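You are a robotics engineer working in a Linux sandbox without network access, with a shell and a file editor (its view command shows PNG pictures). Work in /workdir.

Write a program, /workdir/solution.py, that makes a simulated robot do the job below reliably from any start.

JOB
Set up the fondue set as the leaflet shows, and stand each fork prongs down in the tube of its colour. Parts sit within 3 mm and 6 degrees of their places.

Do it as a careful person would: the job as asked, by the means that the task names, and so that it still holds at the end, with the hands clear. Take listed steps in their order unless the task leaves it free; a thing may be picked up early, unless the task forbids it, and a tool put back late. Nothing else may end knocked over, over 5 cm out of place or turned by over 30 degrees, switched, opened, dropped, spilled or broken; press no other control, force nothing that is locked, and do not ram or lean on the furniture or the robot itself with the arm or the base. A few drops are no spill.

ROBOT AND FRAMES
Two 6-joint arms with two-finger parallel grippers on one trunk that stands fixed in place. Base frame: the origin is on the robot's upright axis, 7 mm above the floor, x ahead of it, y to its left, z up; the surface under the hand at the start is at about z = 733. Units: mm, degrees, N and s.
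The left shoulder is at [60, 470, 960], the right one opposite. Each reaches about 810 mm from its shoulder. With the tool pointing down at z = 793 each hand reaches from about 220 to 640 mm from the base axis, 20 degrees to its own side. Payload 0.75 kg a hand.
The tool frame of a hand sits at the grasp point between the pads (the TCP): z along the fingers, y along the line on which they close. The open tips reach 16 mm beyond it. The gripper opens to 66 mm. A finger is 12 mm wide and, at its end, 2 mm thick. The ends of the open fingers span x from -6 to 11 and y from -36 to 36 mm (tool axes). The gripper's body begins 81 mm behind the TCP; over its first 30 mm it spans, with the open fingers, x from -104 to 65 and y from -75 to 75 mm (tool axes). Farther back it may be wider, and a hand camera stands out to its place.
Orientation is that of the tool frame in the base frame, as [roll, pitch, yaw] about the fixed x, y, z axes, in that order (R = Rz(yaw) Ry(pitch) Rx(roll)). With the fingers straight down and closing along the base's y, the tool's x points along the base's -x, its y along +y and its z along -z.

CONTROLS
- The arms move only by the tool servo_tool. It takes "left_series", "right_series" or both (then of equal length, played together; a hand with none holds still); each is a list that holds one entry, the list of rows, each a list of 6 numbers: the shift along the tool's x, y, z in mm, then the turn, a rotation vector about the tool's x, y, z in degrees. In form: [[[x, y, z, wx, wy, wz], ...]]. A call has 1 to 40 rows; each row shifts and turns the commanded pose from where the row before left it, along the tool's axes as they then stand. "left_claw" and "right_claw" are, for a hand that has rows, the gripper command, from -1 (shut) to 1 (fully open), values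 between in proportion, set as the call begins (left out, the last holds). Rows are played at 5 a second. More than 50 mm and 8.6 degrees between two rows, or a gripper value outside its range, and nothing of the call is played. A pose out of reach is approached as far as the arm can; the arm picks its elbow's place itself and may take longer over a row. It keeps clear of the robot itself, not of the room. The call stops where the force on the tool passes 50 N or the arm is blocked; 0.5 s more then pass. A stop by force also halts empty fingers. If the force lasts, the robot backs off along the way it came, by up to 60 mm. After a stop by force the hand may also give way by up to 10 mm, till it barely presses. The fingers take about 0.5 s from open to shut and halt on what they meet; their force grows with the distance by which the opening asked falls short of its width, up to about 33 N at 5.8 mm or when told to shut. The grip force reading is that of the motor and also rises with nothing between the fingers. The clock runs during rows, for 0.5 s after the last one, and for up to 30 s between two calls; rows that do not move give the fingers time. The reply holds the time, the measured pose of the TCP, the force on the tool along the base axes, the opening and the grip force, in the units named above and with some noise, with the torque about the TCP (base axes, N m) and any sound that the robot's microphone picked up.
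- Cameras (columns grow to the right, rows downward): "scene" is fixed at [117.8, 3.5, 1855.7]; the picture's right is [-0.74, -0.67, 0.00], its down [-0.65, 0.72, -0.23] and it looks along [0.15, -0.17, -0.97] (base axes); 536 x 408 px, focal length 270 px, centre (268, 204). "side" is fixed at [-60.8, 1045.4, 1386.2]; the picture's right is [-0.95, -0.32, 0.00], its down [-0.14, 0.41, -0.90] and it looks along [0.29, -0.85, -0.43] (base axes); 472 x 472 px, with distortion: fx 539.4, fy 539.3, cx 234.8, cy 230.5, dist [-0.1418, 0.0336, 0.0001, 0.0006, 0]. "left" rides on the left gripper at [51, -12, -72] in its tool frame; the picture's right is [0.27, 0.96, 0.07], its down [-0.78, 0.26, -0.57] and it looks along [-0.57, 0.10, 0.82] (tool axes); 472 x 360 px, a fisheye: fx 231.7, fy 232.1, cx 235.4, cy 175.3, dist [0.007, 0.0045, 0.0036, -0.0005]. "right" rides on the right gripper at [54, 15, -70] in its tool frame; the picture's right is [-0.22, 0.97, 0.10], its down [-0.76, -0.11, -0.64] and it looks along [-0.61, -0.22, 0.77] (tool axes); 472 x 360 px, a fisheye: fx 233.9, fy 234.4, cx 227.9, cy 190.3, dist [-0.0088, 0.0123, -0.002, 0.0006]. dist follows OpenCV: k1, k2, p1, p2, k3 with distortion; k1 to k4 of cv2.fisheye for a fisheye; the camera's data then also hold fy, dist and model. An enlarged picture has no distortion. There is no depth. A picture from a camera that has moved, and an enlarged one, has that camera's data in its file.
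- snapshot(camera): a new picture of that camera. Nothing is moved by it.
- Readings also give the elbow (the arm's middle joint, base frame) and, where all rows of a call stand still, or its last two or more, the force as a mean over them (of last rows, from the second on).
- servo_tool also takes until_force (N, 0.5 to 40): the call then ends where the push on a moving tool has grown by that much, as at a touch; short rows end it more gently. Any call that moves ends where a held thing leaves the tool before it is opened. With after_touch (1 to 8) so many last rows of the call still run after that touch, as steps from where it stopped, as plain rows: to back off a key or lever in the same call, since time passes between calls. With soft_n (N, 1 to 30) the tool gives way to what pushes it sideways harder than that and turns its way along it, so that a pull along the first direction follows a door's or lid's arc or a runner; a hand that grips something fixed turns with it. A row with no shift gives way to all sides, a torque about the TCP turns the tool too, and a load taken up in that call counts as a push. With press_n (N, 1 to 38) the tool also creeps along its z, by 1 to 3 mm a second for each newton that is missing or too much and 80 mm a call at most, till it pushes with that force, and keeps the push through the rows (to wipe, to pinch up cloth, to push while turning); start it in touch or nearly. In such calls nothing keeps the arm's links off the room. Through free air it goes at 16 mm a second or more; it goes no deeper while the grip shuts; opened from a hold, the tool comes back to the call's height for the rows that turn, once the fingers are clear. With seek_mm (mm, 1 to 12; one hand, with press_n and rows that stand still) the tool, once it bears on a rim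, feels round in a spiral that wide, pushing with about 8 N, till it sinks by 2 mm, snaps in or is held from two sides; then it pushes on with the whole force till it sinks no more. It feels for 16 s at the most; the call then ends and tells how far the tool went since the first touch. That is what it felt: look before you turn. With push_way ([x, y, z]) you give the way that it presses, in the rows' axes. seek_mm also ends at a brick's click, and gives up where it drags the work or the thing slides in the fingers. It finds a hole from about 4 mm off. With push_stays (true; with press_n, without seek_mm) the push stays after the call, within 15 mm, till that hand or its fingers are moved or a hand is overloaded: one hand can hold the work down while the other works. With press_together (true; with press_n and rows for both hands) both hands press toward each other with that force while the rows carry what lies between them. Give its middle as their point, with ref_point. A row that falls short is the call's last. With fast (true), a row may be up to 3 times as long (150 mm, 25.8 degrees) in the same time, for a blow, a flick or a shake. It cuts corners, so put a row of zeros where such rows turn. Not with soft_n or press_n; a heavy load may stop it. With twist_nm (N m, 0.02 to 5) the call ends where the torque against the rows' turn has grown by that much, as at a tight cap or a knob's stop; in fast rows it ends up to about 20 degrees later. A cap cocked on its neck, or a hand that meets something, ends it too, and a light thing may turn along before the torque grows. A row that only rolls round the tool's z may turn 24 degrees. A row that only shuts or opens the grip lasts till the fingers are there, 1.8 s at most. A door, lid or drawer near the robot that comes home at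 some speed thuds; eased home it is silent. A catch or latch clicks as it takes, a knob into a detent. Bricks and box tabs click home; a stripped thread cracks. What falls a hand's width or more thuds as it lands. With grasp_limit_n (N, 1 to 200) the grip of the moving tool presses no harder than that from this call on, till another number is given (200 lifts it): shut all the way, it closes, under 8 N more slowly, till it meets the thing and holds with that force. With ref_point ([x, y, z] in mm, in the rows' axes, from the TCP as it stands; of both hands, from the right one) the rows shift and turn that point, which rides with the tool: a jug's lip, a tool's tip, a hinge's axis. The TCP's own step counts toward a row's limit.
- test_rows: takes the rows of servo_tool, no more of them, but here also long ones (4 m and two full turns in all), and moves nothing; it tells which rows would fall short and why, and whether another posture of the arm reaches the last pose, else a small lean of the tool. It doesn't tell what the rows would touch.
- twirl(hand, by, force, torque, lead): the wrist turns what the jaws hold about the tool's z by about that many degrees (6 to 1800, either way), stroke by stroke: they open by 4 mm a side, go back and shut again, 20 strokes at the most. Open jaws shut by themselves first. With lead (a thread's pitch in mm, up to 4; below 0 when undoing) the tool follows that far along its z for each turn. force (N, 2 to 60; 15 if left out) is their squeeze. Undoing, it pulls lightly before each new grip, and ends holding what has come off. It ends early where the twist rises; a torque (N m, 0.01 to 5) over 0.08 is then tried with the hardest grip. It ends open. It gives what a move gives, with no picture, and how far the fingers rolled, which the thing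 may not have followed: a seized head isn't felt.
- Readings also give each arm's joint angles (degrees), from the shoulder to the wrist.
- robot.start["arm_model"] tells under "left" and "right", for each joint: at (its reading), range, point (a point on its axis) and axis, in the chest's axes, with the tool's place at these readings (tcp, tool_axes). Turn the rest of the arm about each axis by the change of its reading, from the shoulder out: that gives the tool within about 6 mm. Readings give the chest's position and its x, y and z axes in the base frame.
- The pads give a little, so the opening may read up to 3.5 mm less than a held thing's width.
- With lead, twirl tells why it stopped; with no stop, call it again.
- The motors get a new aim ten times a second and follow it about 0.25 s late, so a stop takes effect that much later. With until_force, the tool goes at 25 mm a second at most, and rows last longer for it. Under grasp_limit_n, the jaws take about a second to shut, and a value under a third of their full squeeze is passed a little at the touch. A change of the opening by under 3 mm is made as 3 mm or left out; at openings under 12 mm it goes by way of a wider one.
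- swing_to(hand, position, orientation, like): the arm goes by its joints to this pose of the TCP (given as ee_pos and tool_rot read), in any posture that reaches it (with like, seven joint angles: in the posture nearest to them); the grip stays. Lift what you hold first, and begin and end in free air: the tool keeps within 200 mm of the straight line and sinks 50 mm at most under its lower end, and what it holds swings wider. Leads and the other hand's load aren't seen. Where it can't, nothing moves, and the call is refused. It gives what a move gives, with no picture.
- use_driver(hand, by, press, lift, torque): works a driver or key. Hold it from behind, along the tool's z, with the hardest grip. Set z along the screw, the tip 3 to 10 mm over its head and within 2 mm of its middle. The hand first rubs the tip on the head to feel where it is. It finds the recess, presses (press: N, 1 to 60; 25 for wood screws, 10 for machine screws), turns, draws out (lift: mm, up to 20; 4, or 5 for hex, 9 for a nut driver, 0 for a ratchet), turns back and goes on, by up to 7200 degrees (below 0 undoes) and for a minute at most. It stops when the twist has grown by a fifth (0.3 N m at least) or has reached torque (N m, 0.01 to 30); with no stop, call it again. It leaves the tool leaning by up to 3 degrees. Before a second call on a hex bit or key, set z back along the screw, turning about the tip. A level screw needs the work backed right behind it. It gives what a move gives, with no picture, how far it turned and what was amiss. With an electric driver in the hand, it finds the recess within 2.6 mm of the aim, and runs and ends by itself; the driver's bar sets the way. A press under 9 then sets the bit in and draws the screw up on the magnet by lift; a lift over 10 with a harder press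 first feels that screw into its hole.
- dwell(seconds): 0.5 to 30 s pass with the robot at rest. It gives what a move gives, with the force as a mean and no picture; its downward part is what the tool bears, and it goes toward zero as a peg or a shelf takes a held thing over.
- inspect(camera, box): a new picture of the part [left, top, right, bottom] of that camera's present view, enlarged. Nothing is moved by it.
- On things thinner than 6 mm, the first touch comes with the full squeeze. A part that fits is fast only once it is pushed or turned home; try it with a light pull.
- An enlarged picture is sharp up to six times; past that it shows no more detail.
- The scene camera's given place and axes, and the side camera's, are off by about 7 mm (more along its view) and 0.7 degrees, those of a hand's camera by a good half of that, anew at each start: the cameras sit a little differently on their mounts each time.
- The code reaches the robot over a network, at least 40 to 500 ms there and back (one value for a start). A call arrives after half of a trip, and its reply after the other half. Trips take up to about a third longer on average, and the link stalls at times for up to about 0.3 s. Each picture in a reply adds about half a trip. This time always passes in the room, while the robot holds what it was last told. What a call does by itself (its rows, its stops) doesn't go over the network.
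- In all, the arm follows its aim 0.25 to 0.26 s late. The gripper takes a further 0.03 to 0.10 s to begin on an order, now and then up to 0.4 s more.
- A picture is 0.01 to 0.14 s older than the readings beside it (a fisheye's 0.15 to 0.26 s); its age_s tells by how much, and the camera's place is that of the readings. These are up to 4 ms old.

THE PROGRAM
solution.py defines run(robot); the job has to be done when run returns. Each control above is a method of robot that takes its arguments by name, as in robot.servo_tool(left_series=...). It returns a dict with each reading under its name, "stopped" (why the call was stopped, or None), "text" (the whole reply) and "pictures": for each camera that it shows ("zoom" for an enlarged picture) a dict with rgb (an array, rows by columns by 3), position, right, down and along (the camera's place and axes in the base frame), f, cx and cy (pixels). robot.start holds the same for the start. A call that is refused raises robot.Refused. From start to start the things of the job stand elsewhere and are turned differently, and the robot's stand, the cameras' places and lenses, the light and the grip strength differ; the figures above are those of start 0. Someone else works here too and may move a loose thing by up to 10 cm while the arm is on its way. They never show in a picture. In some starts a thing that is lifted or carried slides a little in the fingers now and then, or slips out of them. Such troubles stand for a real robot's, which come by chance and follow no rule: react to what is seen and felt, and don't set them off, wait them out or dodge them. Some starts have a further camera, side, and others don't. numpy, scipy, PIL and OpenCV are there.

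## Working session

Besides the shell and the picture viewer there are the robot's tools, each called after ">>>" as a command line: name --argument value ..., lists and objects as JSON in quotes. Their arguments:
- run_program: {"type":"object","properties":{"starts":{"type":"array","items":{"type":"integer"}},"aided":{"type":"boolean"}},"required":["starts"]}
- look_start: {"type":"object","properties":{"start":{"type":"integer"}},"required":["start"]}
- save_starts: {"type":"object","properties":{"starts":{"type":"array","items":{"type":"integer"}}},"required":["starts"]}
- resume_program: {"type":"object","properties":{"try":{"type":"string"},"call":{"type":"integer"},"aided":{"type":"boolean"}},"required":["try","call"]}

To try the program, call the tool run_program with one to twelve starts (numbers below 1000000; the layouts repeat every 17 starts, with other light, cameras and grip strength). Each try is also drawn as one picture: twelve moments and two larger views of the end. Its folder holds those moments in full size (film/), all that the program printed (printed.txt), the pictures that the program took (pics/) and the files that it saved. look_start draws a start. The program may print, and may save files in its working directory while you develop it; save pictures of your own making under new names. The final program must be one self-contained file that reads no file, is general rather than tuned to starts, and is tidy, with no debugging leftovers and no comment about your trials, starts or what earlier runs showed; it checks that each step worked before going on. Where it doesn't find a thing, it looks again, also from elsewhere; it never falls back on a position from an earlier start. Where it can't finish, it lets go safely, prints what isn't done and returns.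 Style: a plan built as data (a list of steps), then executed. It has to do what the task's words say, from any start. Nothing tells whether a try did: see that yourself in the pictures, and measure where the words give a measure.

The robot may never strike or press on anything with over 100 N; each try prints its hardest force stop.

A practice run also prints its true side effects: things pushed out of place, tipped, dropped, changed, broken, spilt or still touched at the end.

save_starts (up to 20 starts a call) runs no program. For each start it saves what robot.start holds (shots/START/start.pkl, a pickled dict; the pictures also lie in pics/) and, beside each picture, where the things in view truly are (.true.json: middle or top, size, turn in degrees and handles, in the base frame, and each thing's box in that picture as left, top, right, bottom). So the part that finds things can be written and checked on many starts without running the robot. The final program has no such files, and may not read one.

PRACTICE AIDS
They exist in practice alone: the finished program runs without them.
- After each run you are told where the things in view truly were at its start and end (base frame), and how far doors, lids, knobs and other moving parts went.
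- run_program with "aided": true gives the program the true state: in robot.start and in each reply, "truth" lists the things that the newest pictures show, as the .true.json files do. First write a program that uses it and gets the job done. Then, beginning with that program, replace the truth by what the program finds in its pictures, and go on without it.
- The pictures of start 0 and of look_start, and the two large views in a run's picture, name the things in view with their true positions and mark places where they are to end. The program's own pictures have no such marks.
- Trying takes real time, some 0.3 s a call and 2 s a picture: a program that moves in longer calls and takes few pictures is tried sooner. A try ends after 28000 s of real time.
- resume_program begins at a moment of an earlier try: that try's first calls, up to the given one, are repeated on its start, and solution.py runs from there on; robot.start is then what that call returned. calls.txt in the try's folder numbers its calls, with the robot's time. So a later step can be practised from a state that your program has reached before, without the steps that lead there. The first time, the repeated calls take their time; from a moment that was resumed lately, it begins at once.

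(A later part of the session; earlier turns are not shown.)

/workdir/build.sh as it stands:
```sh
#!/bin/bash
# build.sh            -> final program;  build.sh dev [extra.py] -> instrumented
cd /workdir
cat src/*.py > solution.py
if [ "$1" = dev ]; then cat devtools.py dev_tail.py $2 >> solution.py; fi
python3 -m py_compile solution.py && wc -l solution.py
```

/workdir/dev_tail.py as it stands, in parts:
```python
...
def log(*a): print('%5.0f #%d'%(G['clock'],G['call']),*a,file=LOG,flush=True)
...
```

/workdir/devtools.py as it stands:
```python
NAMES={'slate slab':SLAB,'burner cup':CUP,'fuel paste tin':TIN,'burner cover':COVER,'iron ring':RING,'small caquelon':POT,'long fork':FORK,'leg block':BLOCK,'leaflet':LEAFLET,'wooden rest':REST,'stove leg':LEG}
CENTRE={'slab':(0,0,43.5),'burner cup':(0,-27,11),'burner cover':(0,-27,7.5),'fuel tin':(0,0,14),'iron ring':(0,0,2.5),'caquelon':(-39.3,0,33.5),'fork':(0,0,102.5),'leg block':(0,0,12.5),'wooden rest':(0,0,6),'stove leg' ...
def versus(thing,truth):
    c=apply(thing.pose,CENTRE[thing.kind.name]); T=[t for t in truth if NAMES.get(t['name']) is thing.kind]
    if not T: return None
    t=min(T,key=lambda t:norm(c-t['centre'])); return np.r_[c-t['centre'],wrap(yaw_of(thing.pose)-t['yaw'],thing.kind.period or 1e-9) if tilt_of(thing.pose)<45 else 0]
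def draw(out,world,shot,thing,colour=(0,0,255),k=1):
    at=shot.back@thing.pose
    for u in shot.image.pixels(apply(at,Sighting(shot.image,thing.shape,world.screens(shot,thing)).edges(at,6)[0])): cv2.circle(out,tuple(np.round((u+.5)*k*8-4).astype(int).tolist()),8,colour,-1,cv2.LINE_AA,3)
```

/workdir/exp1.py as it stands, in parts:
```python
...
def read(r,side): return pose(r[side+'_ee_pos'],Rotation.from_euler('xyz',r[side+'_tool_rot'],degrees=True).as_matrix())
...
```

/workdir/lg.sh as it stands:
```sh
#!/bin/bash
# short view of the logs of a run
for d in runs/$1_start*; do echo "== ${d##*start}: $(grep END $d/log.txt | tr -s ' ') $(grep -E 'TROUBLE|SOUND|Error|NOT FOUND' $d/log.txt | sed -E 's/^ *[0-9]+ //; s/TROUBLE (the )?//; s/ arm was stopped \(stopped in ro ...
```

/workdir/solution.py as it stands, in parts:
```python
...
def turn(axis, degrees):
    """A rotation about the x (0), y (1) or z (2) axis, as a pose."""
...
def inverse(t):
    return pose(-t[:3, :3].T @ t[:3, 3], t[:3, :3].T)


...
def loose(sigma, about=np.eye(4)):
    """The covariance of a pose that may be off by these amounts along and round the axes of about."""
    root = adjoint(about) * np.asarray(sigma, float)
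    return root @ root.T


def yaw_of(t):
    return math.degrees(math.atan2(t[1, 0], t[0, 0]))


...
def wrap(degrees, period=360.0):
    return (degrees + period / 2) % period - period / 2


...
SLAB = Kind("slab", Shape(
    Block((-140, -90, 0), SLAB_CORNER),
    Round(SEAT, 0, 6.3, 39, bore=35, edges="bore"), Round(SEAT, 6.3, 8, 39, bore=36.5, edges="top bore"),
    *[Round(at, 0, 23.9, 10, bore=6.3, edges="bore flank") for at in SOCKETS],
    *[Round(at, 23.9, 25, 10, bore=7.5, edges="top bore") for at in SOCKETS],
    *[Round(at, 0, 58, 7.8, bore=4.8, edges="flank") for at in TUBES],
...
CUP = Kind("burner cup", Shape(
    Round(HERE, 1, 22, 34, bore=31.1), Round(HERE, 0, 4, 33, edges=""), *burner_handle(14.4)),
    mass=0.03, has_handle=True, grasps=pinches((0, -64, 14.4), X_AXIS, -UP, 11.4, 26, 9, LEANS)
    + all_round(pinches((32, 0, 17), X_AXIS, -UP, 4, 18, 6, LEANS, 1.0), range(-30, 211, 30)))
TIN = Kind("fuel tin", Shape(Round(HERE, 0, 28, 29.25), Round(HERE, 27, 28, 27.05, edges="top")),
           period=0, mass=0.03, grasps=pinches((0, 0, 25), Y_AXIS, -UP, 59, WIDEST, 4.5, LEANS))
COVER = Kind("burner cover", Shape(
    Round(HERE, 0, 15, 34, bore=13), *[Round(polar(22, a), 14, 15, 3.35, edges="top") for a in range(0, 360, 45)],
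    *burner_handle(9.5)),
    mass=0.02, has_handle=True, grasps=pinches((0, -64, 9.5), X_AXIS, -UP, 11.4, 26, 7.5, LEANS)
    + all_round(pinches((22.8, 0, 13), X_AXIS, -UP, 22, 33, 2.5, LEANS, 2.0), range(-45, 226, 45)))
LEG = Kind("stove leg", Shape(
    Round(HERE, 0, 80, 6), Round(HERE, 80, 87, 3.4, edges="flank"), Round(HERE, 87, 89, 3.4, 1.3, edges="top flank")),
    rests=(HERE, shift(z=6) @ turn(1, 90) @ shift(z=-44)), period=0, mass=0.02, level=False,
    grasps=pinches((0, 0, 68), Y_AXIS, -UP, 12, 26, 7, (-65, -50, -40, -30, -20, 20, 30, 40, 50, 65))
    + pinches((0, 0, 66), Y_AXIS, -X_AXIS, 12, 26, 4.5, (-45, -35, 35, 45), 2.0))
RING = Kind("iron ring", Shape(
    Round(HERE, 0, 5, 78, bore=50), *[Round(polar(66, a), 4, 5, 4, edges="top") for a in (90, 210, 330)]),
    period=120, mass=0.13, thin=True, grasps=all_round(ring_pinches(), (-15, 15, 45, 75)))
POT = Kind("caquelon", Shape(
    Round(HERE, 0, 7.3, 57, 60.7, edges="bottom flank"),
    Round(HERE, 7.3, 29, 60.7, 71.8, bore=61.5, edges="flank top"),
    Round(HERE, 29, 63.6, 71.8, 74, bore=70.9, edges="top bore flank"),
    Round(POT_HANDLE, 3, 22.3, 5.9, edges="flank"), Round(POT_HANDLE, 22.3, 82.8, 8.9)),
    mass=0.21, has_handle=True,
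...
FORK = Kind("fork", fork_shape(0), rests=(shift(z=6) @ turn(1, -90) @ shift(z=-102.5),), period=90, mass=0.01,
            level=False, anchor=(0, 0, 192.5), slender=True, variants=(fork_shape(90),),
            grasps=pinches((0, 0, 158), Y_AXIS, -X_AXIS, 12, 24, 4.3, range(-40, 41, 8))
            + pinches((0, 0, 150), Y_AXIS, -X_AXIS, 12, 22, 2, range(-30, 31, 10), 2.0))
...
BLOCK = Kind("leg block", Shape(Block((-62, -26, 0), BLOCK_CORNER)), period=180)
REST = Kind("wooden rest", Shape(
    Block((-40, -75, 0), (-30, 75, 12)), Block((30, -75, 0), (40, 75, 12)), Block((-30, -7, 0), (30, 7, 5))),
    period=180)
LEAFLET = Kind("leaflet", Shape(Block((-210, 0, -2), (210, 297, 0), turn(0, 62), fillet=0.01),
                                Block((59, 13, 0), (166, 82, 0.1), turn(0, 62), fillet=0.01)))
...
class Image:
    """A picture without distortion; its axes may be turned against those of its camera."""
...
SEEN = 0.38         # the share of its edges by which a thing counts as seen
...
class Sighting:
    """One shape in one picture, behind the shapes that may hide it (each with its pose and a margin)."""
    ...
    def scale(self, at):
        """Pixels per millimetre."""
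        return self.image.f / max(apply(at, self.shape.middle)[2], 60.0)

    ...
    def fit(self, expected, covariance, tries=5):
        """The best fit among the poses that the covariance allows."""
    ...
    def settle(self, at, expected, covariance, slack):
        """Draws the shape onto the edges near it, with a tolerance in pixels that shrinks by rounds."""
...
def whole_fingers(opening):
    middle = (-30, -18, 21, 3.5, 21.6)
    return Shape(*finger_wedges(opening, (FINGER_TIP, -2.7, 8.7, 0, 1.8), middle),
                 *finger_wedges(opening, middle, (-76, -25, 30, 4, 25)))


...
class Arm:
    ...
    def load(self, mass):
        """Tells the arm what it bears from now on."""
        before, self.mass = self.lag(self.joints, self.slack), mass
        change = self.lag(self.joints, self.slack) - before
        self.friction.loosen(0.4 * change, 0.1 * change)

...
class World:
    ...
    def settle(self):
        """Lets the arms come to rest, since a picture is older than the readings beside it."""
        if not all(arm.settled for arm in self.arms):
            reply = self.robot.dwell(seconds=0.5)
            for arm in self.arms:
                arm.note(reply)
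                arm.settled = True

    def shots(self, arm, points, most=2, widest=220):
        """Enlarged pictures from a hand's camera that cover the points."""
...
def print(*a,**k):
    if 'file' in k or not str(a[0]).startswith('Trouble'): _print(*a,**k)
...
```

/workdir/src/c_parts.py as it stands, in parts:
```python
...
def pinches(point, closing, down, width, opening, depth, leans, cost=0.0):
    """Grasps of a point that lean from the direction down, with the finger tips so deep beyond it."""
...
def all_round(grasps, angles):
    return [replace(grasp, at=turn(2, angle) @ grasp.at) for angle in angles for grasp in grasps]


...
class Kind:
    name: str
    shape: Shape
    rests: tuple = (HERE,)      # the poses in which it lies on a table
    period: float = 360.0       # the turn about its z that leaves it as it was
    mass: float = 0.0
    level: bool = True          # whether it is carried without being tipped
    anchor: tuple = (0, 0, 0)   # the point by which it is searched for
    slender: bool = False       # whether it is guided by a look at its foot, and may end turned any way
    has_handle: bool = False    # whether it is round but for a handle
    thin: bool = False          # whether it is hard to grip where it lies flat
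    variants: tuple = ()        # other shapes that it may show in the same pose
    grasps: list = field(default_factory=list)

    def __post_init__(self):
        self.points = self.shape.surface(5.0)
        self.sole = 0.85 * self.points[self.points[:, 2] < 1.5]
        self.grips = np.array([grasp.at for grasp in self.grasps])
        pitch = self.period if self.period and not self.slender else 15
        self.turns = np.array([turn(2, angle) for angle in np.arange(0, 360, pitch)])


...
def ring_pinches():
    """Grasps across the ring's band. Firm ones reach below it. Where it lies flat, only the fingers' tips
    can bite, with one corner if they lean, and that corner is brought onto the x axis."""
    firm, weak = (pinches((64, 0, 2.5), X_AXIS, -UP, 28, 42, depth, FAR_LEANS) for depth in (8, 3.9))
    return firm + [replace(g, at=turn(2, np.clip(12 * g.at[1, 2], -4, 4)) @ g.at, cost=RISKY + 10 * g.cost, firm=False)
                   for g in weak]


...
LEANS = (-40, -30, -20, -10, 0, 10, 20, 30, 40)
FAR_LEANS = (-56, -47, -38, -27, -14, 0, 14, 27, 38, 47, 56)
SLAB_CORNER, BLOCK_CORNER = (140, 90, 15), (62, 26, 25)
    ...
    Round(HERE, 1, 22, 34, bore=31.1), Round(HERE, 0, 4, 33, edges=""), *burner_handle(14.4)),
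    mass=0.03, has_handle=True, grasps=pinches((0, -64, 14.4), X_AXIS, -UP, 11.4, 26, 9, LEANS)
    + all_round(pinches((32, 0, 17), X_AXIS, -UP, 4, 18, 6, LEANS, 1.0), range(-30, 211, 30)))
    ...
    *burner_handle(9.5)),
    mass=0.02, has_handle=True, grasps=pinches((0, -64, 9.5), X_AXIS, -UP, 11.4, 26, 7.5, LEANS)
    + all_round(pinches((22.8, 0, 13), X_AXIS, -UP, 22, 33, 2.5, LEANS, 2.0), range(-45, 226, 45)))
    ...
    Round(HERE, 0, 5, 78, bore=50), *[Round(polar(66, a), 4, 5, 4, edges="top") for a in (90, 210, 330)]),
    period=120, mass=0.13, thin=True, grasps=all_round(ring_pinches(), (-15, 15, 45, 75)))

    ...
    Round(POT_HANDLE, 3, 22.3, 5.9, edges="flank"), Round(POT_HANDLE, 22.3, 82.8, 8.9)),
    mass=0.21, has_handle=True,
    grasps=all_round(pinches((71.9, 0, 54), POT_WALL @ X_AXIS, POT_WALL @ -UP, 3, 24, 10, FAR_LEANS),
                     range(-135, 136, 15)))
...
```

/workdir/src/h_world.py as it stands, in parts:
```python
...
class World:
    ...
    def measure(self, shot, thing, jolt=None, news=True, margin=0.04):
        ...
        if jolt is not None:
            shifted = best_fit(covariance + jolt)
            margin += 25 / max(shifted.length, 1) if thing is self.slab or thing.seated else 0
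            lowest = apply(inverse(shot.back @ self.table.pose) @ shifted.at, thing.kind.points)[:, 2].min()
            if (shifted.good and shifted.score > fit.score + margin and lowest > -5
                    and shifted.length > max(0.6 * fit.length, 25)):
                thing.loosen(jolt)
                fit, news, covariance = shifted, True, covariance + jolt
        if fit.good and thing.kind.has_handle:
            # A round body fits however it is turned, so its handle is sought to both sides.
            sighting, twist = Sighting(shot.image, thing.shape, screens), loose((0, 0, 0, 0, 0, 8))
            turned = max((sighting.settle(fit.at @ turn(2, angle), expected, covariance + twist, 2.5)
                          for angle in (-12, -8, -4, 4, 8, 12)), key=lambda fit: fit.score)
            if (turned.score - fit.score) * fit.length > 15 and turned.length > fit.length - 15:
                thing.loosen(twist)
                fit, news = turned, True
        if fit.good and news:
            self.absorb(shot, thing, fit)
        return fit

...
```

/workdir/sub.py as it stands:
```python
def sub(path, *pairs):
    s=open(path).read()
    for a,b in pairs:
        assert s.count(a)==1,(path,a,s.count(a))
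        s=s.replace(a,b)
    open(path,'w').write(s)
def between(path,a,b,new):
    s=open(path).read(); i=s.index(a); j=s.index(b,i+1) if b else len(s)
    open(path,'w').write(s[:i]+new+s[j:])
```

```bash
cd /workdir && cp -r src src_bak14 && cat > t_tw.py <<'E'
import pickle,glob,sys,time
exec(open('solution.py').read().split('# ======== dev')[0])
K={k.name:k for k in (SLAB,CUP,TIN,COVER,RING,POT,FORK,BLOCK,LEAFLET,REST,LEG)}
rng=np.random.default_rng(1)
pitch=float(sys.argv[1])
res=[]
for f in sorted(glob.glob('runs/*/shots.pkl')):
    for s in pickle.load(open(f,'rb')):
        if s['kind']!='iron ring' or s['score']<SEEN: continue
        im=Image(s['pic']); scr=[(K[n].shape,at,.8) for n,at in s['others'] if n in K]+[(whole_fingers(round(s['opening'])),s['hand'],.5)]
        sg=Sighting(im,RING.shape,scr); cov=loose((.5,.5,.5,.3,.3,.5)); out=[]
        for err in (0,rng.uniform(5,115)):
            ex=s['at']@turn(2,err); fit=sg.fit(ex,cov)
            if not fit.good: out.append('nofit'); continue
            t=time.time()
            tr=max((sg.settle(fit.at@turn(2,a),ex,cov+loose((0,0,0,0,0,35)),2.5) for a in np.arange(-60,60,pitch)),key=lambda f:f.score)
            gain=(tr.score-fit.score)*fit.length; ok=gain>15 and tr.length>fit.length-15
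            out.append('err %5.1f gain %5.1f dl %4.0f %s -> %5.1f (%.2fs)'%(wrap(err,120),gain,tr.length-fit.length,'TAKE' if ok else '    ',wrap(yaw_of(inverse(s['at'])@tr.at),120),time.time()-t))
        print(f[5:-10],s['n'],'H' if s['held'] else ' ','len %3d sc %.1f'%(fit.length,sg.scale(s['at'])),' | '.join(out))
E
python t_tw.py 4 2>&1 | tail -70
```

```text
020_start1 68   len 267 sc 3.2 err   0.0 gain  -0.1 dl    0      ->   0.0 (0.68s) | err -58.7 gain  22.3 dl    4 TAKE ->   0.0 (0.68s)
020_start1 69   len 227 sc 3.1 err   0.0 gain  -0.0 dl    0      ->  -0.0 (0.67s) | err -10.4 gain  14.9 dl    1      ->  -0.0 (0.66s)
020_start1 70 H len 108 sc 4.0 err   0.0 gain   1.4 dl  -22      ->  31.8 (0.43s) | err  20.9 gain  15.5 dl  -21      ->  31.8 (0.45s)
020_start1 71 H len 364 sc 2.3 err   0.0 gain   1.0 dl    1      ->   0.1 (0.73s) | err -10.6 gain  17.9 dl   22 TAKE ->   0.0 (0.65s)
020_start1 72 H len  89 sc 4.1 err   0.0 gain   0.3 dl    0      ->   0.0 (0.47s) | err  39.3 gain   9.2 dl   15      ->   0.0 (0.47s)
020_start1 73 H len 386 sc 2.2 err   0.0 gain  -0.2 dl   -0      ->   0.0 (0.76s) | err  51.6 gain  50.0 dl    0 TAKE ->   0.0 (0.70s)
020_start1 74 H len  97 sc 4.2 err   0.0 gain   0.1 dl   -0      ->   0.0 (0.48s) | err -24.0 gain  16.1 dl    5 TAKE ->   0.0 (0.47s)
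020_start1 75 H len 369 sc 2.3 err   0.0 gain   0.1 dl   -0      ->   0.1 (0.79s) | err  50.0 gain  43.4 dl   -1 TAKE ->   0.1 (0.75s)
020_start1 76   len 108 sc 4.9 err   0.0 gain   0.1 dl    0      ->   0.0 (0.43s) | err -54.5 gain   3.5 dl   -2      ->  26.7 (0.50s)
020_start1 77   len 374 sc 2.3 err   0.0 gain   0.1 dl   -1      ->  -0.2 (0.76s) | err   8.0 gain  23.4 dl  -14 TAKE ->  -0.2 (0.78s)
020_start1 79   len 249 sc 3.0 err   0.0 gain  -3.1 dl    1      ->   1.3 (0.70s) | err -32.1 gain  10.9 dl  -11      ->   0.1 (0.64s)
020_start1 80   len  98 sc 4.2 err   0.0 gain  -2.3 dl   -0      ->   1.8 (0.51s) | err -55.8 gain   3.3 dl   -1      ->   1.8 (0.53s)
020_start1 81   len 349 sc 2.4 err   0.0 gain  -0.4 dl   -0      ->   1.6 (0.80s) | err  41.3 gain  16.1 dl  -19      ->   1.6 (0.80s)
020_start1 82 H len  96 sc 4.1 err   0.0 gain  -0.0 dl    0      ->   0.0 (0.46s) | err -28.3 gain  14.9 dl   -2      ->   0.0 (0.51s)
020_start1 83 H len 290 sc 2.4 err   0.0 gain  -0.5 dl   -2      ->   0.1 (0.75s) | err  38.4 gain  19.8 dl  -11 TAKE ->   0.0 (0.74s)
020_start1 84 H len 305 sc 2.4 err   0.0 gain  -0.0 dl    0      ->   0.1 (0.72s) | err  54.9 gain  30.6 dl  -25      ->   0.1 (0.70s)
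020_start1 85 H len  86 sc 4.2 err   0.0 gain   0.1 dl   -0      ->   0.1 (0.52s) | err  19.7 gain  12.1 dl    6      ->   0.1 (0.51s)
020_start1 86 H len  82 sc 4.2 err   0.0 gain   0.1 dl   -0      ->   0.1 (0.50s) | err  49.3 gain  10.0 dl   11      ->   0.1 (0.52s)
020_start1 87 H len 275 sc 2.4 err   0.0 gain   0.3 dl    0      ->   0.0 (0.67s) | err  27.4 gain  18.5 dl    4 TAKE ->   0.0 (0.75s)
020_start1 88   len 113 sc 4.1 err   0.0 gain   0.0 dl   -0      ->  -0.0 (0.52s) | err  33.9 gain  11.3 dl   -9      ->   0.0 (0.53s)
020_start1 89   len 494 sc 2.1 err   0.0 gain   0.2 dl    0      ->   0.0 (0.85s) | err -32.5 gain  31.6 dl  -29      ->   0.2 (0.79s)
020_start1 97   len 246 sc 1.4 err   0.0 gain   0.2 dl   -0      ->  -0.0 (0.56s) | err  35.8 gain   8.5 dl  -18      ->   1.0 (0.56s)
020_start1 98   len  83 sc 1.4 err   0.0 gain   0.5 dl    3      ->  -0.2 (0.48s) | err  58.4 gain  -0.0 dl    0      ->  58.4 (0.48s)
020_start1 99   len 186 sc 1.5 err   0.0 gain   0.1 dl    0      ->  -0.0 (0.51s) | err  -7.1 gain   1.7 dl   -0      ->  -7.1 (0.47s)
020_start1 100   len  61 sc 1.6 err   0.0 gain   0.2 dl    0      ->   0.0 (0.41s) | err  -9.2 gain   0.2 dl   -0      ->  -9.2 (0.40s)
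020_start1 108   len  89 sc 1.7 err   0.0 gain   0.1 dl   -0      ->   0.0 (0.43s) | err -35.3 gain   0.1 dl   -0      -> -35.3 (0.42s)
020_start1 109   len 442 sc 1.2 err   0.0 gain   0.5 dl   -0      ->  -0.2 (0.55s) | err -55.5 gain  20.1 dl  -14 TAKE ->  -0.2 (0.56s)
020_start1 110   len  85 sc 1.8 err   0.0 gain   0.1 dl    0      ->  -0.0 (0.40s) | err  35.5 gain   9.9 dl  -10      ->  26.9 (0.42s)
020_start1 111   len 351 sc 1.3 err   0.0 gain  -0.2 dl   -0      ->  -0.1 (0.51s) | err  22.7 gain   3.9 dl    0      ->  -0.1 (0.51s)
020_start4 49   len 536 sc 2.1 err   0.0 gain  -0.2 dl   -0      ->   0.1 (0.69s) | err  -8.3 gain  37.4 dl    1 TAKE ->   0.1 (0.71s)
020_start4 50   len 461 sc 2.4 err   0.0 gain  -0.2 dl    0      ->   0.1 (0.68s) | err -58.2 gain  36.9 dl   -1 TAKE ->   0.1 (0.64s)
020_start4 51   len 143 sc 3.5 err   0.0 gain  -0.0 dl    0      ->   0.1 (0.47s) | err  17.7 gain  28.3 dl  -15      ->   0.1 (0.45s)
020_start4 52 H len 441 sc 2.3 err   0.0 gain  -0.0 dl   -0      ->  -0.0 (0.66s) | err -46.4 gain  39.0 dl    3 TAKE ->  -0.0 (0.66s)
020_start4 53 H len 118 sc 3.3 err   0.0 gain   0.1 dl    0      ->  -0.0 (0.47s) | err -29.6 gain  15.1 dl  -22      ->  41.6 (0.46s)
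020_start4 54 H len 592 sc 1.4 err   0.0 gain  -0.0 dl    0      ->   0.0 (0.52s) | err -47.6 gain  34.3 dl   -4 TAKE ->   0.1 (0.53s)
020_start4 55 H len 211 sc 2.8 err   0.0 gain  -1.1 dl    1      ->  -0.0 (0.50s) | err -14.1 gain  13.1 dl   -1      ->  -0.0 (0.49s)
020_start4 56   len 561 sc 2.1 err   0.0 gain   0.2 dl    0      ->   0.0 (0.62s) | err   9.4 gain  30.2 dl   -1 TAKE ->   0.0 (0.64s)
020_start4 57   len 312 sc 2.7 err   0.0 gain  -0.3 dl   -0      ->   0.0 (0.54s) | err -56.9 gain   9.6 dl   32      ->  -0.0 (0.56s)
020_start4 58   len 527 sc 1.7 err   0.0 gain   0.0 dl    0      ->  -0.0 (0.58s) | err  55.5 gain  30.8 dl   10 TAKE ->  -0.0 (0.58s)
020_start4 59   len 164 sc 3.2 err   0.0 gain  -0.3 dl   -0      ->   0.0 (0.47s) | err  11.9 gain  12.0 dl    9      ->   0.0 (0.47s)
020_start4 61   len 581 sc 2.1 err   0.0 gain   0.3 dl    0      ->  -0.0 (0.71s) | err -44.5 gain  34.3 dl   10 TAKE ->   0.0 (0.69s)
020_start4 62   len 423 sc 2.2 err   0.0 gain  -0.1 dl   -0      ->  -0.0 (0.61s) | err -21.2 gain  35.5 dl    1 TAKE ->   0.0 (0.60s)
020_start4 63   len 646 sc 1.6 err   0.0 gain   0.1 dl   -0      ->  -0.0 (0.63s) | err -49.8 gain  35.2 dl   -2 TAKE ->  -0.0 (0.64s)
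020_start4 64 H len 449 sc 1.6 err   0.0 gain   0.4 dl    0      ->   0.3 (0.60s) | err  33.6 gain  35.8 dl   -0 TAKE ->   0.3 (0.60s)
020_start4 65 H len 573 sc 1.6 err   0.0 gain  -0.0 dl    0      ->   0.2 (0.64s) | err -22.6 gain  31.7 dl    1 TAKE ->   0.2 (0.63s)
020_start4 66 H len 615 sc 1.4 err   0.0 gain   0.6 dl    0      ->   0.2 (0.72s) | err -59.0 gain  29.3 dl   -2 TAKE ->   0.2 (0.71s)
020_start4 67 H len 200 sc 2.9 err   0.0 gain  -0.2 dl    0      ->  -0.0 (0.65s) | err -58.8 gain  10.0 dl    4      ->  -0.0 (0.64s)
020_start4 68 H len 668 sc 1.0 err   0.0 gain   0.1 dl   -0      ->   0.2 (0.70s) | err -32.2 gain  36.0 dl    1 TAKE ->   0.2 (0.69s)
020_start4 69 H len 222 sc 2.9 err   0.0 gain  -0.2 dl    0      ->   0.0 (0.71s) | err  21.3 gain  27.3 dl  -19      ->   0.0 (0.69s)
020_start4 70   len 749 sc 1.2 err   0.0 gain  -1.3 dl    0      ->   0.0 (0.73s) | err -24.8 gain  34.3 dl  -38      ->   0.1 (0.73s)
020_start4 71   len 387 sc 2.5 err   0.0 gain   0.1 dl    0      ->   0.0 (0.78s) | err -39.8 gain   5.9 dl   -8      ->  -3.5 (0.80s)
020_start4 78   len  88 sc 1.5 err   0.0 gain  -0.0 dl   -0      ->  -0.0 (0.43s) | err -28.4 gain  10.2 dl  -13      ->   2.7 (0.43s)
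020_start4 79   len 239 sc 1.1 err   0.0 gain   0.2 dl   -0      ->  -0.0 (0.49s) | err  26.1 gain   0.1 dl   -0      ->  26.1 (0.50s)
020_start4 80   len  69 sc 1.7 err   0.0 gain   0.0 dl   -0      ->  -0.0 (0.44s) | err -26.7 gain   3.9 dl   -9      ->  -4.0 (0.44s)
020_start4 81   len 237 sc 1.2 err   0.0 gain   0.8 dl   -0      ->  -0.0 (0.53s) | err  26.0 gain   0.7 dl    0      ->  26.0 (0.52s)
020_start7 67   len 189 sc 3.9 err   0.0 gain  -0.0 dl   -0      ->   0.0 (0.43s) | err  14.0 gain  28.5 dl    1 TAKE ->   0.0 (0.43s)
020_start7 68   len 191 sc 3.5 err   0.0 gain   0.1 dl   -0      ->  -0.1 (0.49s) | err -20.9 gain  28.2 dl  -12 TAKE ->  -0.1 (0.52s)
020_start7 69   len 565 sc 1.8 err   0.0 gain  -1.2 dl   -0      ->  -0.0 (0.70s) | err -20.3 gain  19.6 dl    3 TAKE ->  -0.0 (0.69s)
020_start7 70   len 119 sc 4.4 err   0.0 gain  -0.1 dl   -0      ->   0.1 (0.45s) | err -18.6 gain  22.5 dl    1 TAKE ->   0.1 (0.46s)
020_start7 71 H len 221 sc 3.1 err   0.0 gain  -0.0 dl   -1      ->   0.2 (0.55s) | err  56.9 gain  29.1 dl  -19      ->   0.2 (0.55s)
020_start7 72 H len  65 sc 5.5 err   0.0 gain   0.1 dl   -0      ->   0.1 (0.46s) | err  35.1 gain  16.2 dl    5 TAKE ->   0.1 (0.46s)
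```

```bash
cd /workdir && python - <<'E'
from sub import sub
sub('src/c_parts.py',
("    thin: bool = False ","    twists: tuple = ()          # if its body is round, the angles at which its handle or its holes are sought\n    thin: bool = False "),
("FAR_LEANS = (-56","HANDLE_TWISTS = (-12, -8, -4, 4, 8, 12)\nFAR_LEANS = (-56"),
("    mass=0.03, has_handle=True, grasps=pinches(","    mass=0.03, has_handle=True, twists=HANDLE_TWISTS, grasps=pinches("),
("    mass=0.02, has_handle=True, grasps=pinches(","    mass=0.02, has_handle=True, twists=HANDLE_TWISTS, grasps=pinches("),
("    mass=0.21, has_handle=True,\n","    mass=0.21, has_handle=True, twists=HANDLE_TWISTS,\n"),
("    period=120, mass=0.13, thin=True, grasps=all_round(ring_pinches(), (-15, 15, 45, 75)))","    period=120, mass=0.13, twists=tuple(range(-58, 60, 4)), thin=True,\n    grasps=all_round(ring_pinches(), (-15, 15, 45, 75)))"))
sub('src/h_world.py',
("""        if fit.good and thing.kind.has_handle:
            # A round body fits however it is turned, so its handle is sought to both sides.
            sighting, twist = Sighting(shot.image, thing.shape, screens), loose((0, 0, 0, 0, 0, 8))
""","""        if fit.good and (angles := thing.kind.twists):
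            # A round body fits however it is turned, so its handle or its holes are sought to both sides.
            sighting, twist = Sighting(shot.image, thing.shape, screens), loose((0, 0, 0, 0, 0, max(angles) / 1.5))
"""),
("for angle in (-12, -8, -4, 4, 8, 12))","for angle in angles)"))
E
awk 'length>120' src/*.py; grep -n -E "caquelon|MOVE caq" runs/053_start74/log.txt | grep -v "pic " | cut -c1-150 | sed -n 8,60p
```

```text
844: 1096 #644 MOVE caquelon right cost 7.4 grasp 206 final  real 1135
847: 1104 #647    caquelon tilt 0.2 true [224.  -54.7  33.5] yaw 43 tilt 0 belief-true [0.6 0.6 0.5]
853: 1111 #652    caquelon tilt 0.3 true [224.  -54.7  33.5] yaw 43 tilt 0 belief-true [0.7 0.7 0.5]
863: 1123 #660    caquelon tilt 5.3 true [231.8 -56.7  69.5] yaw 47 tilt 5 belief-true [ 0.3 -0.3  0.8]
871: 1158 #667    caquelon tilt 2.1 true [-83.   -2.9 158.5] yaw 1 tilt 2 belief-true [-0.2  1.   0.1]
878: 1158 #669    caquelon tilt 2.1 true [-83.   -2.9 158.5] yaw 1 tilt 2 belief-true [-0.4  1.  -0.1]
886: 1168 #674    caquelon tilt 0.5 true [-83.7  -0.8 148.5] yaw 0 tilt 1 belief-true [-0.6  1.1 -0.6]
893: 1168 #676    caquelon tilt 1.1 true [-83.7  -0.8 148.5] yaw 0 tilt 1 belief-true [-0.3  1.  -0.9]
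910: 1188 #690    caquelon tilt 1.1 true [-83.4   2.2 136.5] yaw 0 tilt 1 belief-true [-1.2  0.3 -0.8]
917: 1188 #692    caquelon tilt 1.1 true [-83.4   2.2 136.5] yaw 0 tilt 1 belief-true [-1.4  0.7 -0.9]
930: 1200 #700    caquelon tilt 0.6 true [-86.6   0.6 136.5] yaw 0 tilt 1 belief-true [-0.4  0.7 -0.3]
937: 1200 #702    caquelon tilt 0.7 true [-86.6   0.6 136.5] yaw 0 tilt 1 belief-true [-0.3  1.  -0.3]
945: 1207 #706    caquelon tilt 0.3 true [-85.6   0.4 136.5] yaw 0 tilt 0 belief-true [ 0.1  0.9 -1.2]
952: 1207 #708    caquelon tilt 0.4 true [-85.6   0.4 136.5] yaw 0 tilt 0 belief-true [-0.1  1.2 -0.4]
959: 1213 #711    caquelon tilt 0.5 true [-84.6   0.3 136.5] yaw -1 tilt 0 belief-true [-0.9  1.4 -0.9]
966: 1213 #713    caquelon tilt 0.5 true [-84.6   0.3 136.5] yaw -1 tilt 0 belief-true [-1.3  1.7 -0.9]
971: 1222 #717    caquelon tilt 0.3 true [-85.5   1.4 135.5] yaw -1 tilt 0 belief-true [-0.6  0.4 -0.1]
974: 1222 #718    caquelon tilt 0.2 true [-85.5   1.4 135.5] yaw -1 tilt 0 belief-true [-0.5  0.4 -0.2]
975: 1222 #718 DONE caquelon error 0.72 [-1.6  1.3 -0.2 -0.1 -0.  -0.5] true [-85.5   1.4 135.5] yaw -1 tilt 0 belief-true [-0.5  0.4 -0.2]
980: 1253 #735    caquelon tilt 0.3 true [-85.5   1.4 135.5] yaw -1 tilt 0 belief-true [-0.4  0.2 -0.2]
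981: 1253 #735 DONE caquelon error 0.69 [-1.7  1.2 -0.2 -0.1  0.1 -0.6] true [-85.5   1.4 135.5] yaw -1 tilt 0 belief-true [-0.5  0.2 -0.2]
1238: 1640 #964    caquelon tilt 0.3 true [-85.5   1.4 135.5] yaw -1 tilt 0 belief-true [-0.5  0.1 -0.2]
1239: 1640 #964 DONE caquelon error 0.71 [-1.7  1.1 -0.2 -0.1  0.1 -0.5] true [-85.5   1.4 135.5] yaw -1 tilt 0 belief-true [-0.5  0.1 -0.1]
1500: 2016 #1197 FINAL caquelon tries 3 error 0.72 true [-85.5   1.4 135.5] yaw -1 tilt 0 belief-true [-0.5  0.2 -0.1]
```

```bash
cd /workdir && awk '/MOVE /{m=$4" "$5} /entered False/{c[m]++} END{for(k in c)print k,c[k]}' runs/053_start80/log.txt; for d in runs/04[5-8]_* runs/053_*; do echo -n "${d#runs/}: "; awk '/ MOVE /{m=$5; if(m=="left"||m=="right")m=$4} /entered False/{c[m]++} END{for(k in c)printf "%s %d; ",k,c[k]; print ""}' $d/log.txt; done
```

```text
045_start53: 
045_start55: 
045_start57: 
045_start58: 
045_start59: 
045_start61: 
045_start64: 
045_start65: 
045_start66: 
045_start67: 
045_start68: 
045_start69: 
046_start32: 
046_start49: 
046_start66: 
047_start66: 
048_start15: 
048_start49: 
048_start66: 
048_start83: 
053_start70: 
053_start71: 
053_start72: 
053_start73: 
053_start74: 
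053_start75: ring 60; cup 1; 
053_start76: 
053_start77: 
053_start78: tin 1; cup 1; 
053_start79: cup 1; 
053_start80: 
053_start81: 
```

```bash
cd /workdir && cat > of.sh <<'E'
#!/bin/bash
# offers beyond the first, per insertion
for d in "$@"; do echo -n "${d#runs/}: "; awk '/ MOVE /{if(n>1)printf "%s %d; ",m,n; n=0; m=$5; if(m=="left"||m=="right")m=$4} / hover (8.5|20.5|12.5|25.5|11.5|9.5|72.5) /{n++} END{if(n>1)printf "%s %d; ",m,n; print ""}' $d/log.txt; done
E
chmod +x of.sh; ./of.sh runs/045_* runs/053_*
```

```text
045_start53: leg 2; 
045_start55: leg 2; 
045_start57: leg 3; 
045_start58: 
045_start59: leg 2; 
045_start61: 
045_start64: leg 5; 
045_start65: leg 12; leg 5; leg 5; leg 3; 
045_start66: 
045_start67: 
045_start68: 
045_start69: 
053_start70: 
053_start71: 
053_start72: 
053_start73: 
053_start74: leg 2; fork 2; 
053_start75: cup 2; ring 12; ring 12; ring 12; ring 12; ring 12; 
053_start76: 
053_start77: 
053_start78: cup 2; tin 2; leg 2; 
053_start79: cup 2; 
053_start80: leg 3; leg 3; leg 8; fork 2; 
053_start81: 
```

```bash
cd /workdir && ./build.sh dev && python -c "import ast;ast.parse(open('solution.py').read())" && cat fin.sh
```

```text
2626 solution.py
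#!/bin/bash
# true end poses against targets (aided runs)
python3 - $1 <<'P'
import sys,glob,re,numpy as np
T={'cup':((-52,-26,-16),-15),'tin':((-45,0,-9),None),'cover':((-38,-26,3),15),'ring':((-45,0,56),None),'caquelon':((-84.3,0,92),0)}
for f in sorted(glob.glob('runs/%s_start*/log.txt'%sys.argv[1]),key=lambda f:int(re.search(r'start(\d+)',f)[1])):
    out=[];n=0
    for l in open(f):
        if 'FINAL' not in l: continue
        n+=1; m=re.search(r'(\w+) tries (\d) error (\S+) true \[(.*?)\] yaw (\S+)',l)
        if m and m[1] in T:
            p,y=T[m[1]]; t=np.array(m[4].split(),float); yaw=float(m[5])
            if y is not None:
                r={'cup':(0,-27),'cover':(0,-27),'caquelon':(-39.3,0)}[m[1]]; c,s=np.cos(np.radians(yaw)),np.sin(np.radians(yaw)); d=np.hypot(t[0]-(c*r[0]-s*r[1])+45,t[1]-(s*r[0]+c*r[1]))
                out.append('%s %.1f/%.1f/%+.0f(%s)'%(m[1][:3],d,np.hypot(*(t-p)[:2]),yaw-y,m[3][1:]))
            else: out.append('%s %.1f'%(m[1][:3],np.hypot(*(t-p)[:2])))
    print(re.search(r'start(\d+)',f)[1],n,' '.join(out))
P
```

>>> run_program --starts '[75,84,85,86,87,88,89,90,91,92,93,94]' --aided true

```text
start 75: the simulator could not run this start; take another

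start 84: the program ran to its end; ended at 1525 s after 987 calls; force stops 0; side effects: none; picture: runs/054_start84/film.png
truly, at the start (base frame, mm): slate slab middle [549.0, -128.0, 781.0], turned -108.0 degrees; burner cup middle [362.0, -114.0, 749.0], turned -102.0 degrees; fuel paste tin middle [321.0, -301.0, 752.0], turned -157.0 degrees; burner cover middle [378.0, 32.0, 745.0], turned 105.0 degrees; stove leg middle [336.0, -377.0, 787.0], turned -7.0 degrees; stove leg middle [332.0, -419.0, 787.0], turned 129.0 degrees; stove leg middle [327.0, -461.0, 787.0], turned -21.0 degrees; iron ring middle [617.0, 174.0, 752.0], turned 95.0 degrees; small caquelon middle [554.0, -388.0, 771.0], turned -28.0 degrees; long fork middle [319.0, 203.0, 744.0], turned 83.0 degrees; long fork middle [350.0, 212.0, 744.0], turned -95.0 degrees; long fork middle [419.0, 212.0, 744.0], turned -85.0 degrees; long fork middle [471.0, 154.0, 744.0], turned 84.0 degrees; leg block middle [332.0, -419.0, 750.0], turned -96.0 degrees; wooden rest middle [620.0, 176.0, 744.0], turned -108.0 degrees
truly, at the end (base frame, mm): slate slab middle [550.0, -127.0, 781.0], turned -108.0 degrees; burner cup middle [541.0, -70.0, 766.0], turned -122.0 degrees; fuel paste tin middle [564.0, -83.0, 773.0], turned -85.0 degrees; burner cover middle [537.0, -81.0, 784.0], turned -93.0 degrees; stove leg middle [514.0, -129.0, 799.0], turned -124.0 degrees; stove leg middle [551.0, -20.0, 799.0], turned -3.0 degrees; stove leg middle [626.0, -105.0, 799.0], turned -152.0 degrees; iron ring middle [565.0, -85.0, 837.0], turned 131.0 degrees; small caquelon middle [577.0, -47.0, 873.0], turned -109.0 degrees; long fork middle [579.0, -251.0, 857.0], turned 148.0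 degrees; long fork middle [454.0, -210.0, 857.0], turned 146.0 degrees; long fork middle [531.0, -240.0, 857.0], turned -94.0 degrees; long fork middle [498.0, -229.0, 857.0], turned 145.0 degrees; leg block middle [331.0, -419.0, 750.0], turned -96.0 degrees
The fondue set is set up.

start 85: the program ran to its end; ended at 1504 s after 953 calls; force stops 0; side effects: none; picture: runs/054_start85/film.png
truly, at the start (base frame, mm): slate slab middle [468.0, -141.0, 777.0], turned 60.0 degrees; burner cup middle [236.0, -132.0, 744.0], turned -96.0 degrees; fuel paste tin middle [240.0, -341.0, 747.0], turned -70.0 degrees; burner cover middle [274.0, 34.0, 741.0], turned 176.0 degrees; stove leg middle [264.0, -453.0, 783.0], turned -74.0 degrees; stove leg middle [243.0, -489.0, 783.0], turned 43.0 degrees; stove leg middle [221.0, -526.0, 783.0], turned 84.0 degrees; iron ring middle [460.0, 202.0, 748.0], turned 83.0 degrees; small caquelon middle [485.0, -463.0, 767.0], turned -136.0 degrees; long fork middle [279.0, 237.0, 739.0], turned -88.0 degrees; long fork middle [228.0, 217.0, 739.0], turned -88.0 degrees; long fork middle [347.0, 163.0, 739.0], turned -92.0 degrees; long fork middle [312.0, 220.0, 739.0], turned -95.0 degrees; wooden rest middle [464.0, 201.0, 739.0], turned -112.0 degrees; leg block middle [243.0, -489.0, 746.0], turned -120.0 degrees
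truly, at the end (base frame, mm): slate slab middle [469.0, -141.0, 777.0], turned 60.0 degrees; burner cup middle [466.0, -199.0, 761.0], turned 45.0 degrees; fuel paste tin middle [447.0, -179.0, 768.0], turned 171.0 degrees; burner cover middle [472.0, -187.0, 780.0], turned 75.0 degrees; stove leg middle [446.0, -246.0, 795.0], turned 16.0 degrees; stove leg middle [389.0, -147.0, 795.0], turned -168.0 degrees; stove leg middle [504.0, -147.0, 795.0], turned -80.0 degrees; iron ring middle [447.0, -180.0, 833.0], turned -60.0 degrees; small caquelon middle [427.0, -214.0, 869.0], turned 59.0 degrees; long fork middle [468.0, -15.0, 853.0], turned -178.0 degrees; long fork middle [583.0, -73.0, 853.0], turned 164.0 degrees; long fork middle [512.0, -32.0, 853.0], turned 163.0 degrees; long fork middle [549.0, -54.0, 853.0], turned 102.0 degrees; leg block middle [242.0, -488.0, 746.0], turned -120.0 degrees
The fondue set is set up.

start 86: the simulator could not run this start; take another

start 87: the program ran to its end; ended at 1601 s after 944 calls; force stops 0; side effects: none; picture: runs/054_start87/film.png
truly, at the start (base frame, mm): slate slab middle [560.0, -86.0, 777.0], turned -77.0 degrees; burner cup middle [345.0, -143.0, 744.0], turned -177.0 degrees; fuel paste tin middle [405.0, -233.0, 747.0], turned -73.0 degrees; burner cover middle [353.0, 48.0, 741.0], turned -29.0 degrees; stove leg middle [435.0, -406.0, 783.0], turned -150.0 degrees; stove leg middle [425.0, -447.0, 783.0], turned -45.0 degrees; stove leg middle [415.0, -487.0, 783.0], turned 27.0 degrees; iron ring middle [544.0, 169.0, 748.0], turned -54.0 degrees; small caquelon middle [642.0, -370.0, 767.0], turned -102.0 degrees; long fork middle [326.0,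 221.0, 739.0], turned 84.0 degrees; long fork middle [281.0, 134.0, 739.0], turned 90.0 degrees; long fork middle [374.0, 223.0, 739.0], turned 96.0 degrees; long fork middle [441.0, 231.0, 739.0], turned 79.0 degrees; leg block middle [425.0, -447.0, 746.0], turned -104.0 degrees; wooden rest middle [541.0, 173.0, 739.0], turned -89.0 degrees
truly, at the end (base frame, mm): slate slab middle [561.0, -86.0, 777.0], turned -77.0 degrees; burner cup middle [524.0, -42.0, 761.0], turned -92.0 degrees; fuel paste tin middle [551.0, -42.0, 768.0], turned 0.0 degrees; burner cover middle [527.0, -55.0, 780.0], turned -62.0 degrees; stove leg middle [532.0, -105.0, 795.0], turned -48.0 degrees; stove leg middle [506.0, 7.0, 795.0], turned -63.0 degrees; stove leg middle [615.0, -27.0, 795.0], turned -21.0 degrees; iron ring middle [552.0, -42.0, 833.0], turned 163.0 degrees; small caquelon middle [544.0, -3.0, 869.0], turned -78.0 degrees; long fork middle [655.0, -181.0, 853.0], turned -104.0 degrees; long fork middle [526.0, -209.0, 853.0], turned -74.0 degrees; long fork middle [612.0, -190.0, 853.0], turned -90.0 degrees; long fork middle [569.0, -200.0, 853.0], turned -90.0 degrees
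The fondue set is set up.

start 88: the simulator could not run this start; take another

start 89: the simulator could not run this start; take another

start 90: the simulator could not run this start; take another

start 91: the simulator could not run this start; take another

start 92: the simulator could not run this start; take another

start 93: the simulator could not run this start; take another

start 94: the simulator could not run this start; take another
```

```bash
cd /workdir; ls -d runs/054*; for d in runs/054*; do echo $d $(ls $d | wc -l) $(tail -1 $d/log.txt 2>/dev/null | cut -c1-100); done; free -m; df -h /workdir /tmp | cat; ./fin.sh 054; ./lg.sh 054; ps aux --sort=-rss | head -5 | cut -c1-150
```

```text
runs/054_start75
runs/054_start84
runs/054_start85
runs/054_start86
runs/054_start87
runs/054_start88
runs/054_start89
runs/054_start90
runs/054_start91
runs/054_start92
runs/054_start93
runs/054_start94
runs/054_start75 220 1892 #935 caquelon tilt 0.4 true [-85.1 -0.3 135.5] yaw 1 tilt 0 belief-true [ 0.5 -0.1 -0.3]
runs/054_start84 255 1524 #987 END real 1700
runs/054_start85 249 1500 #953 END real 1710
runs/054_start86 269 1674 #985 END real 1813
runs/054_start87 263 1597 #944 END real 1723
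runs/054_start88 270 1588 #960 green fork tilt 0.7 true [111. 21.8 119.5] yaw -16 tilt 1 belief-true [-0.8 0.7 -0.
runs/054_start89 263 1607 #992 END real 1803
runs/054_start90 279 1706 #1071 entered True 0.8 0.4
runs/054_start91 267 1770 #980 red fork tilt 0.8 true [113.4 -69.3 215.5] yaw -135 tilt 1 belief-true [ 0.4 0.4 -0.7
runs/054_start92 285 1647 #1090 MOVE red fork right cost 0.4 grasp 2 final real 1838
runs/054_start93 280 1772 #1012 red fork tilt 1.2 true [113.8 -65.3 121.5] yaw 2 tilt 1 belief-true [-0.7 0.7 -0.5]
runs/054_start94 266 1516 #991 DONE red fork error 0.16 [ -1.7 0.5 2.2 -2.5 2.1 -58.9] true [115.5 -63.3 119.5] y
               total        used        free      shared  buff/cache   available
Mem:            3984         428        2779          13        1073        3556
Swap:              0           0           0
Filesystem      Size  Used Avail Use% Mounted on
/dev/vda        252G   21G   61G  26% /
/dev/vda        252G   21G   61G  26% /
75 0 
84 12 cup 0.1/0.6/+1(.22) tin 1.2 cov 1.8/1.8/+0(.56) rin 1.4 caq 0.3/1.0/-1(.33)
85 12 cup 0.4/0.5/+0(.24) tin 1.1 cov 0.6/0.5/+0(.11) rin 0.4 caq 0.8/0.1/-1(.28)
86 12 cup 0.4/0.6/-1(.36) tin 1.1 cov 0.7/0.4/+1(.20) rin 0.3 caq 1.1/1.5/+3(.51)
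87 12 cup 0.8/0.8/+0(.29) tin 0.2 cov 0.2/0.2/+0(.18) rin 1.1 caq 1.5/2.1/-1(.27)
88 0 
89 12 cup 0.9/1.0/+0(.26) tin 0.9 cov 0.8/0.9/+1(.22) rin 0.7 caq 1.4/1.4/+0(.53)
90 0 
91 0 
92 0 
93 0 
94 0 
== 75:  #73 burner cup isn't where it was;#265 right stop 7 slip;#299 right stop 9 slip;#359 right stop 11 slip;
   rest 4.2/0.2;   offers+2
== 84:  1524 #987 END real 1700 
   cup* 0.6/1.3;  cov 0.56  offers+0
== 85:  1500 #953 END real 1710 
     offers+2
== 86:  1674 #985 END real 1813 #35 slab isn't where it was;
    caq 0.50  offers+2
== 87:  1597 #944 END real 1723 
     offers+0
== 88:  
   bloc 3.4/0.8;  caq 1.09  offers+2
== 89:  1607 #992 END real 1803 #691 green fork isn't where it was;
    caq 0.48  offers+0
== 90:  #222 burner cover isn't where it was;
    tin 0.52 caq 0.48  offers+1
== 91:  
   cup* 0.1/0.9;   offers+-1
== 92:  #72 burner cup isn't where it was;
   rest 5.5/0.4;  caq 0.55  offers+-1
== 93:  
    cov 0.47  offers+2
== 94:  #42 slab isn't where it was;
    caq 0.57  offers+0
USER       PID %CPU %MEM    VSZ   RSS TTY      STAT START   TIME COMMAND
root         1  0.7  0.3  67692 15176 ?        S<Ll 07:07   5:21 /process_api --firecracker-init --addr 0.0.0.0:2024 --max-ws-buffer-size 32768 --bloc
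agent    10293  0.0  0.1   7112  4208 ?        R    19:45   0:00 ps aux --sort=-rss
agent      951  0.0  0.0   6240  3688 ?        Ss   07:08   0:00 bash /dev/fd/3
```

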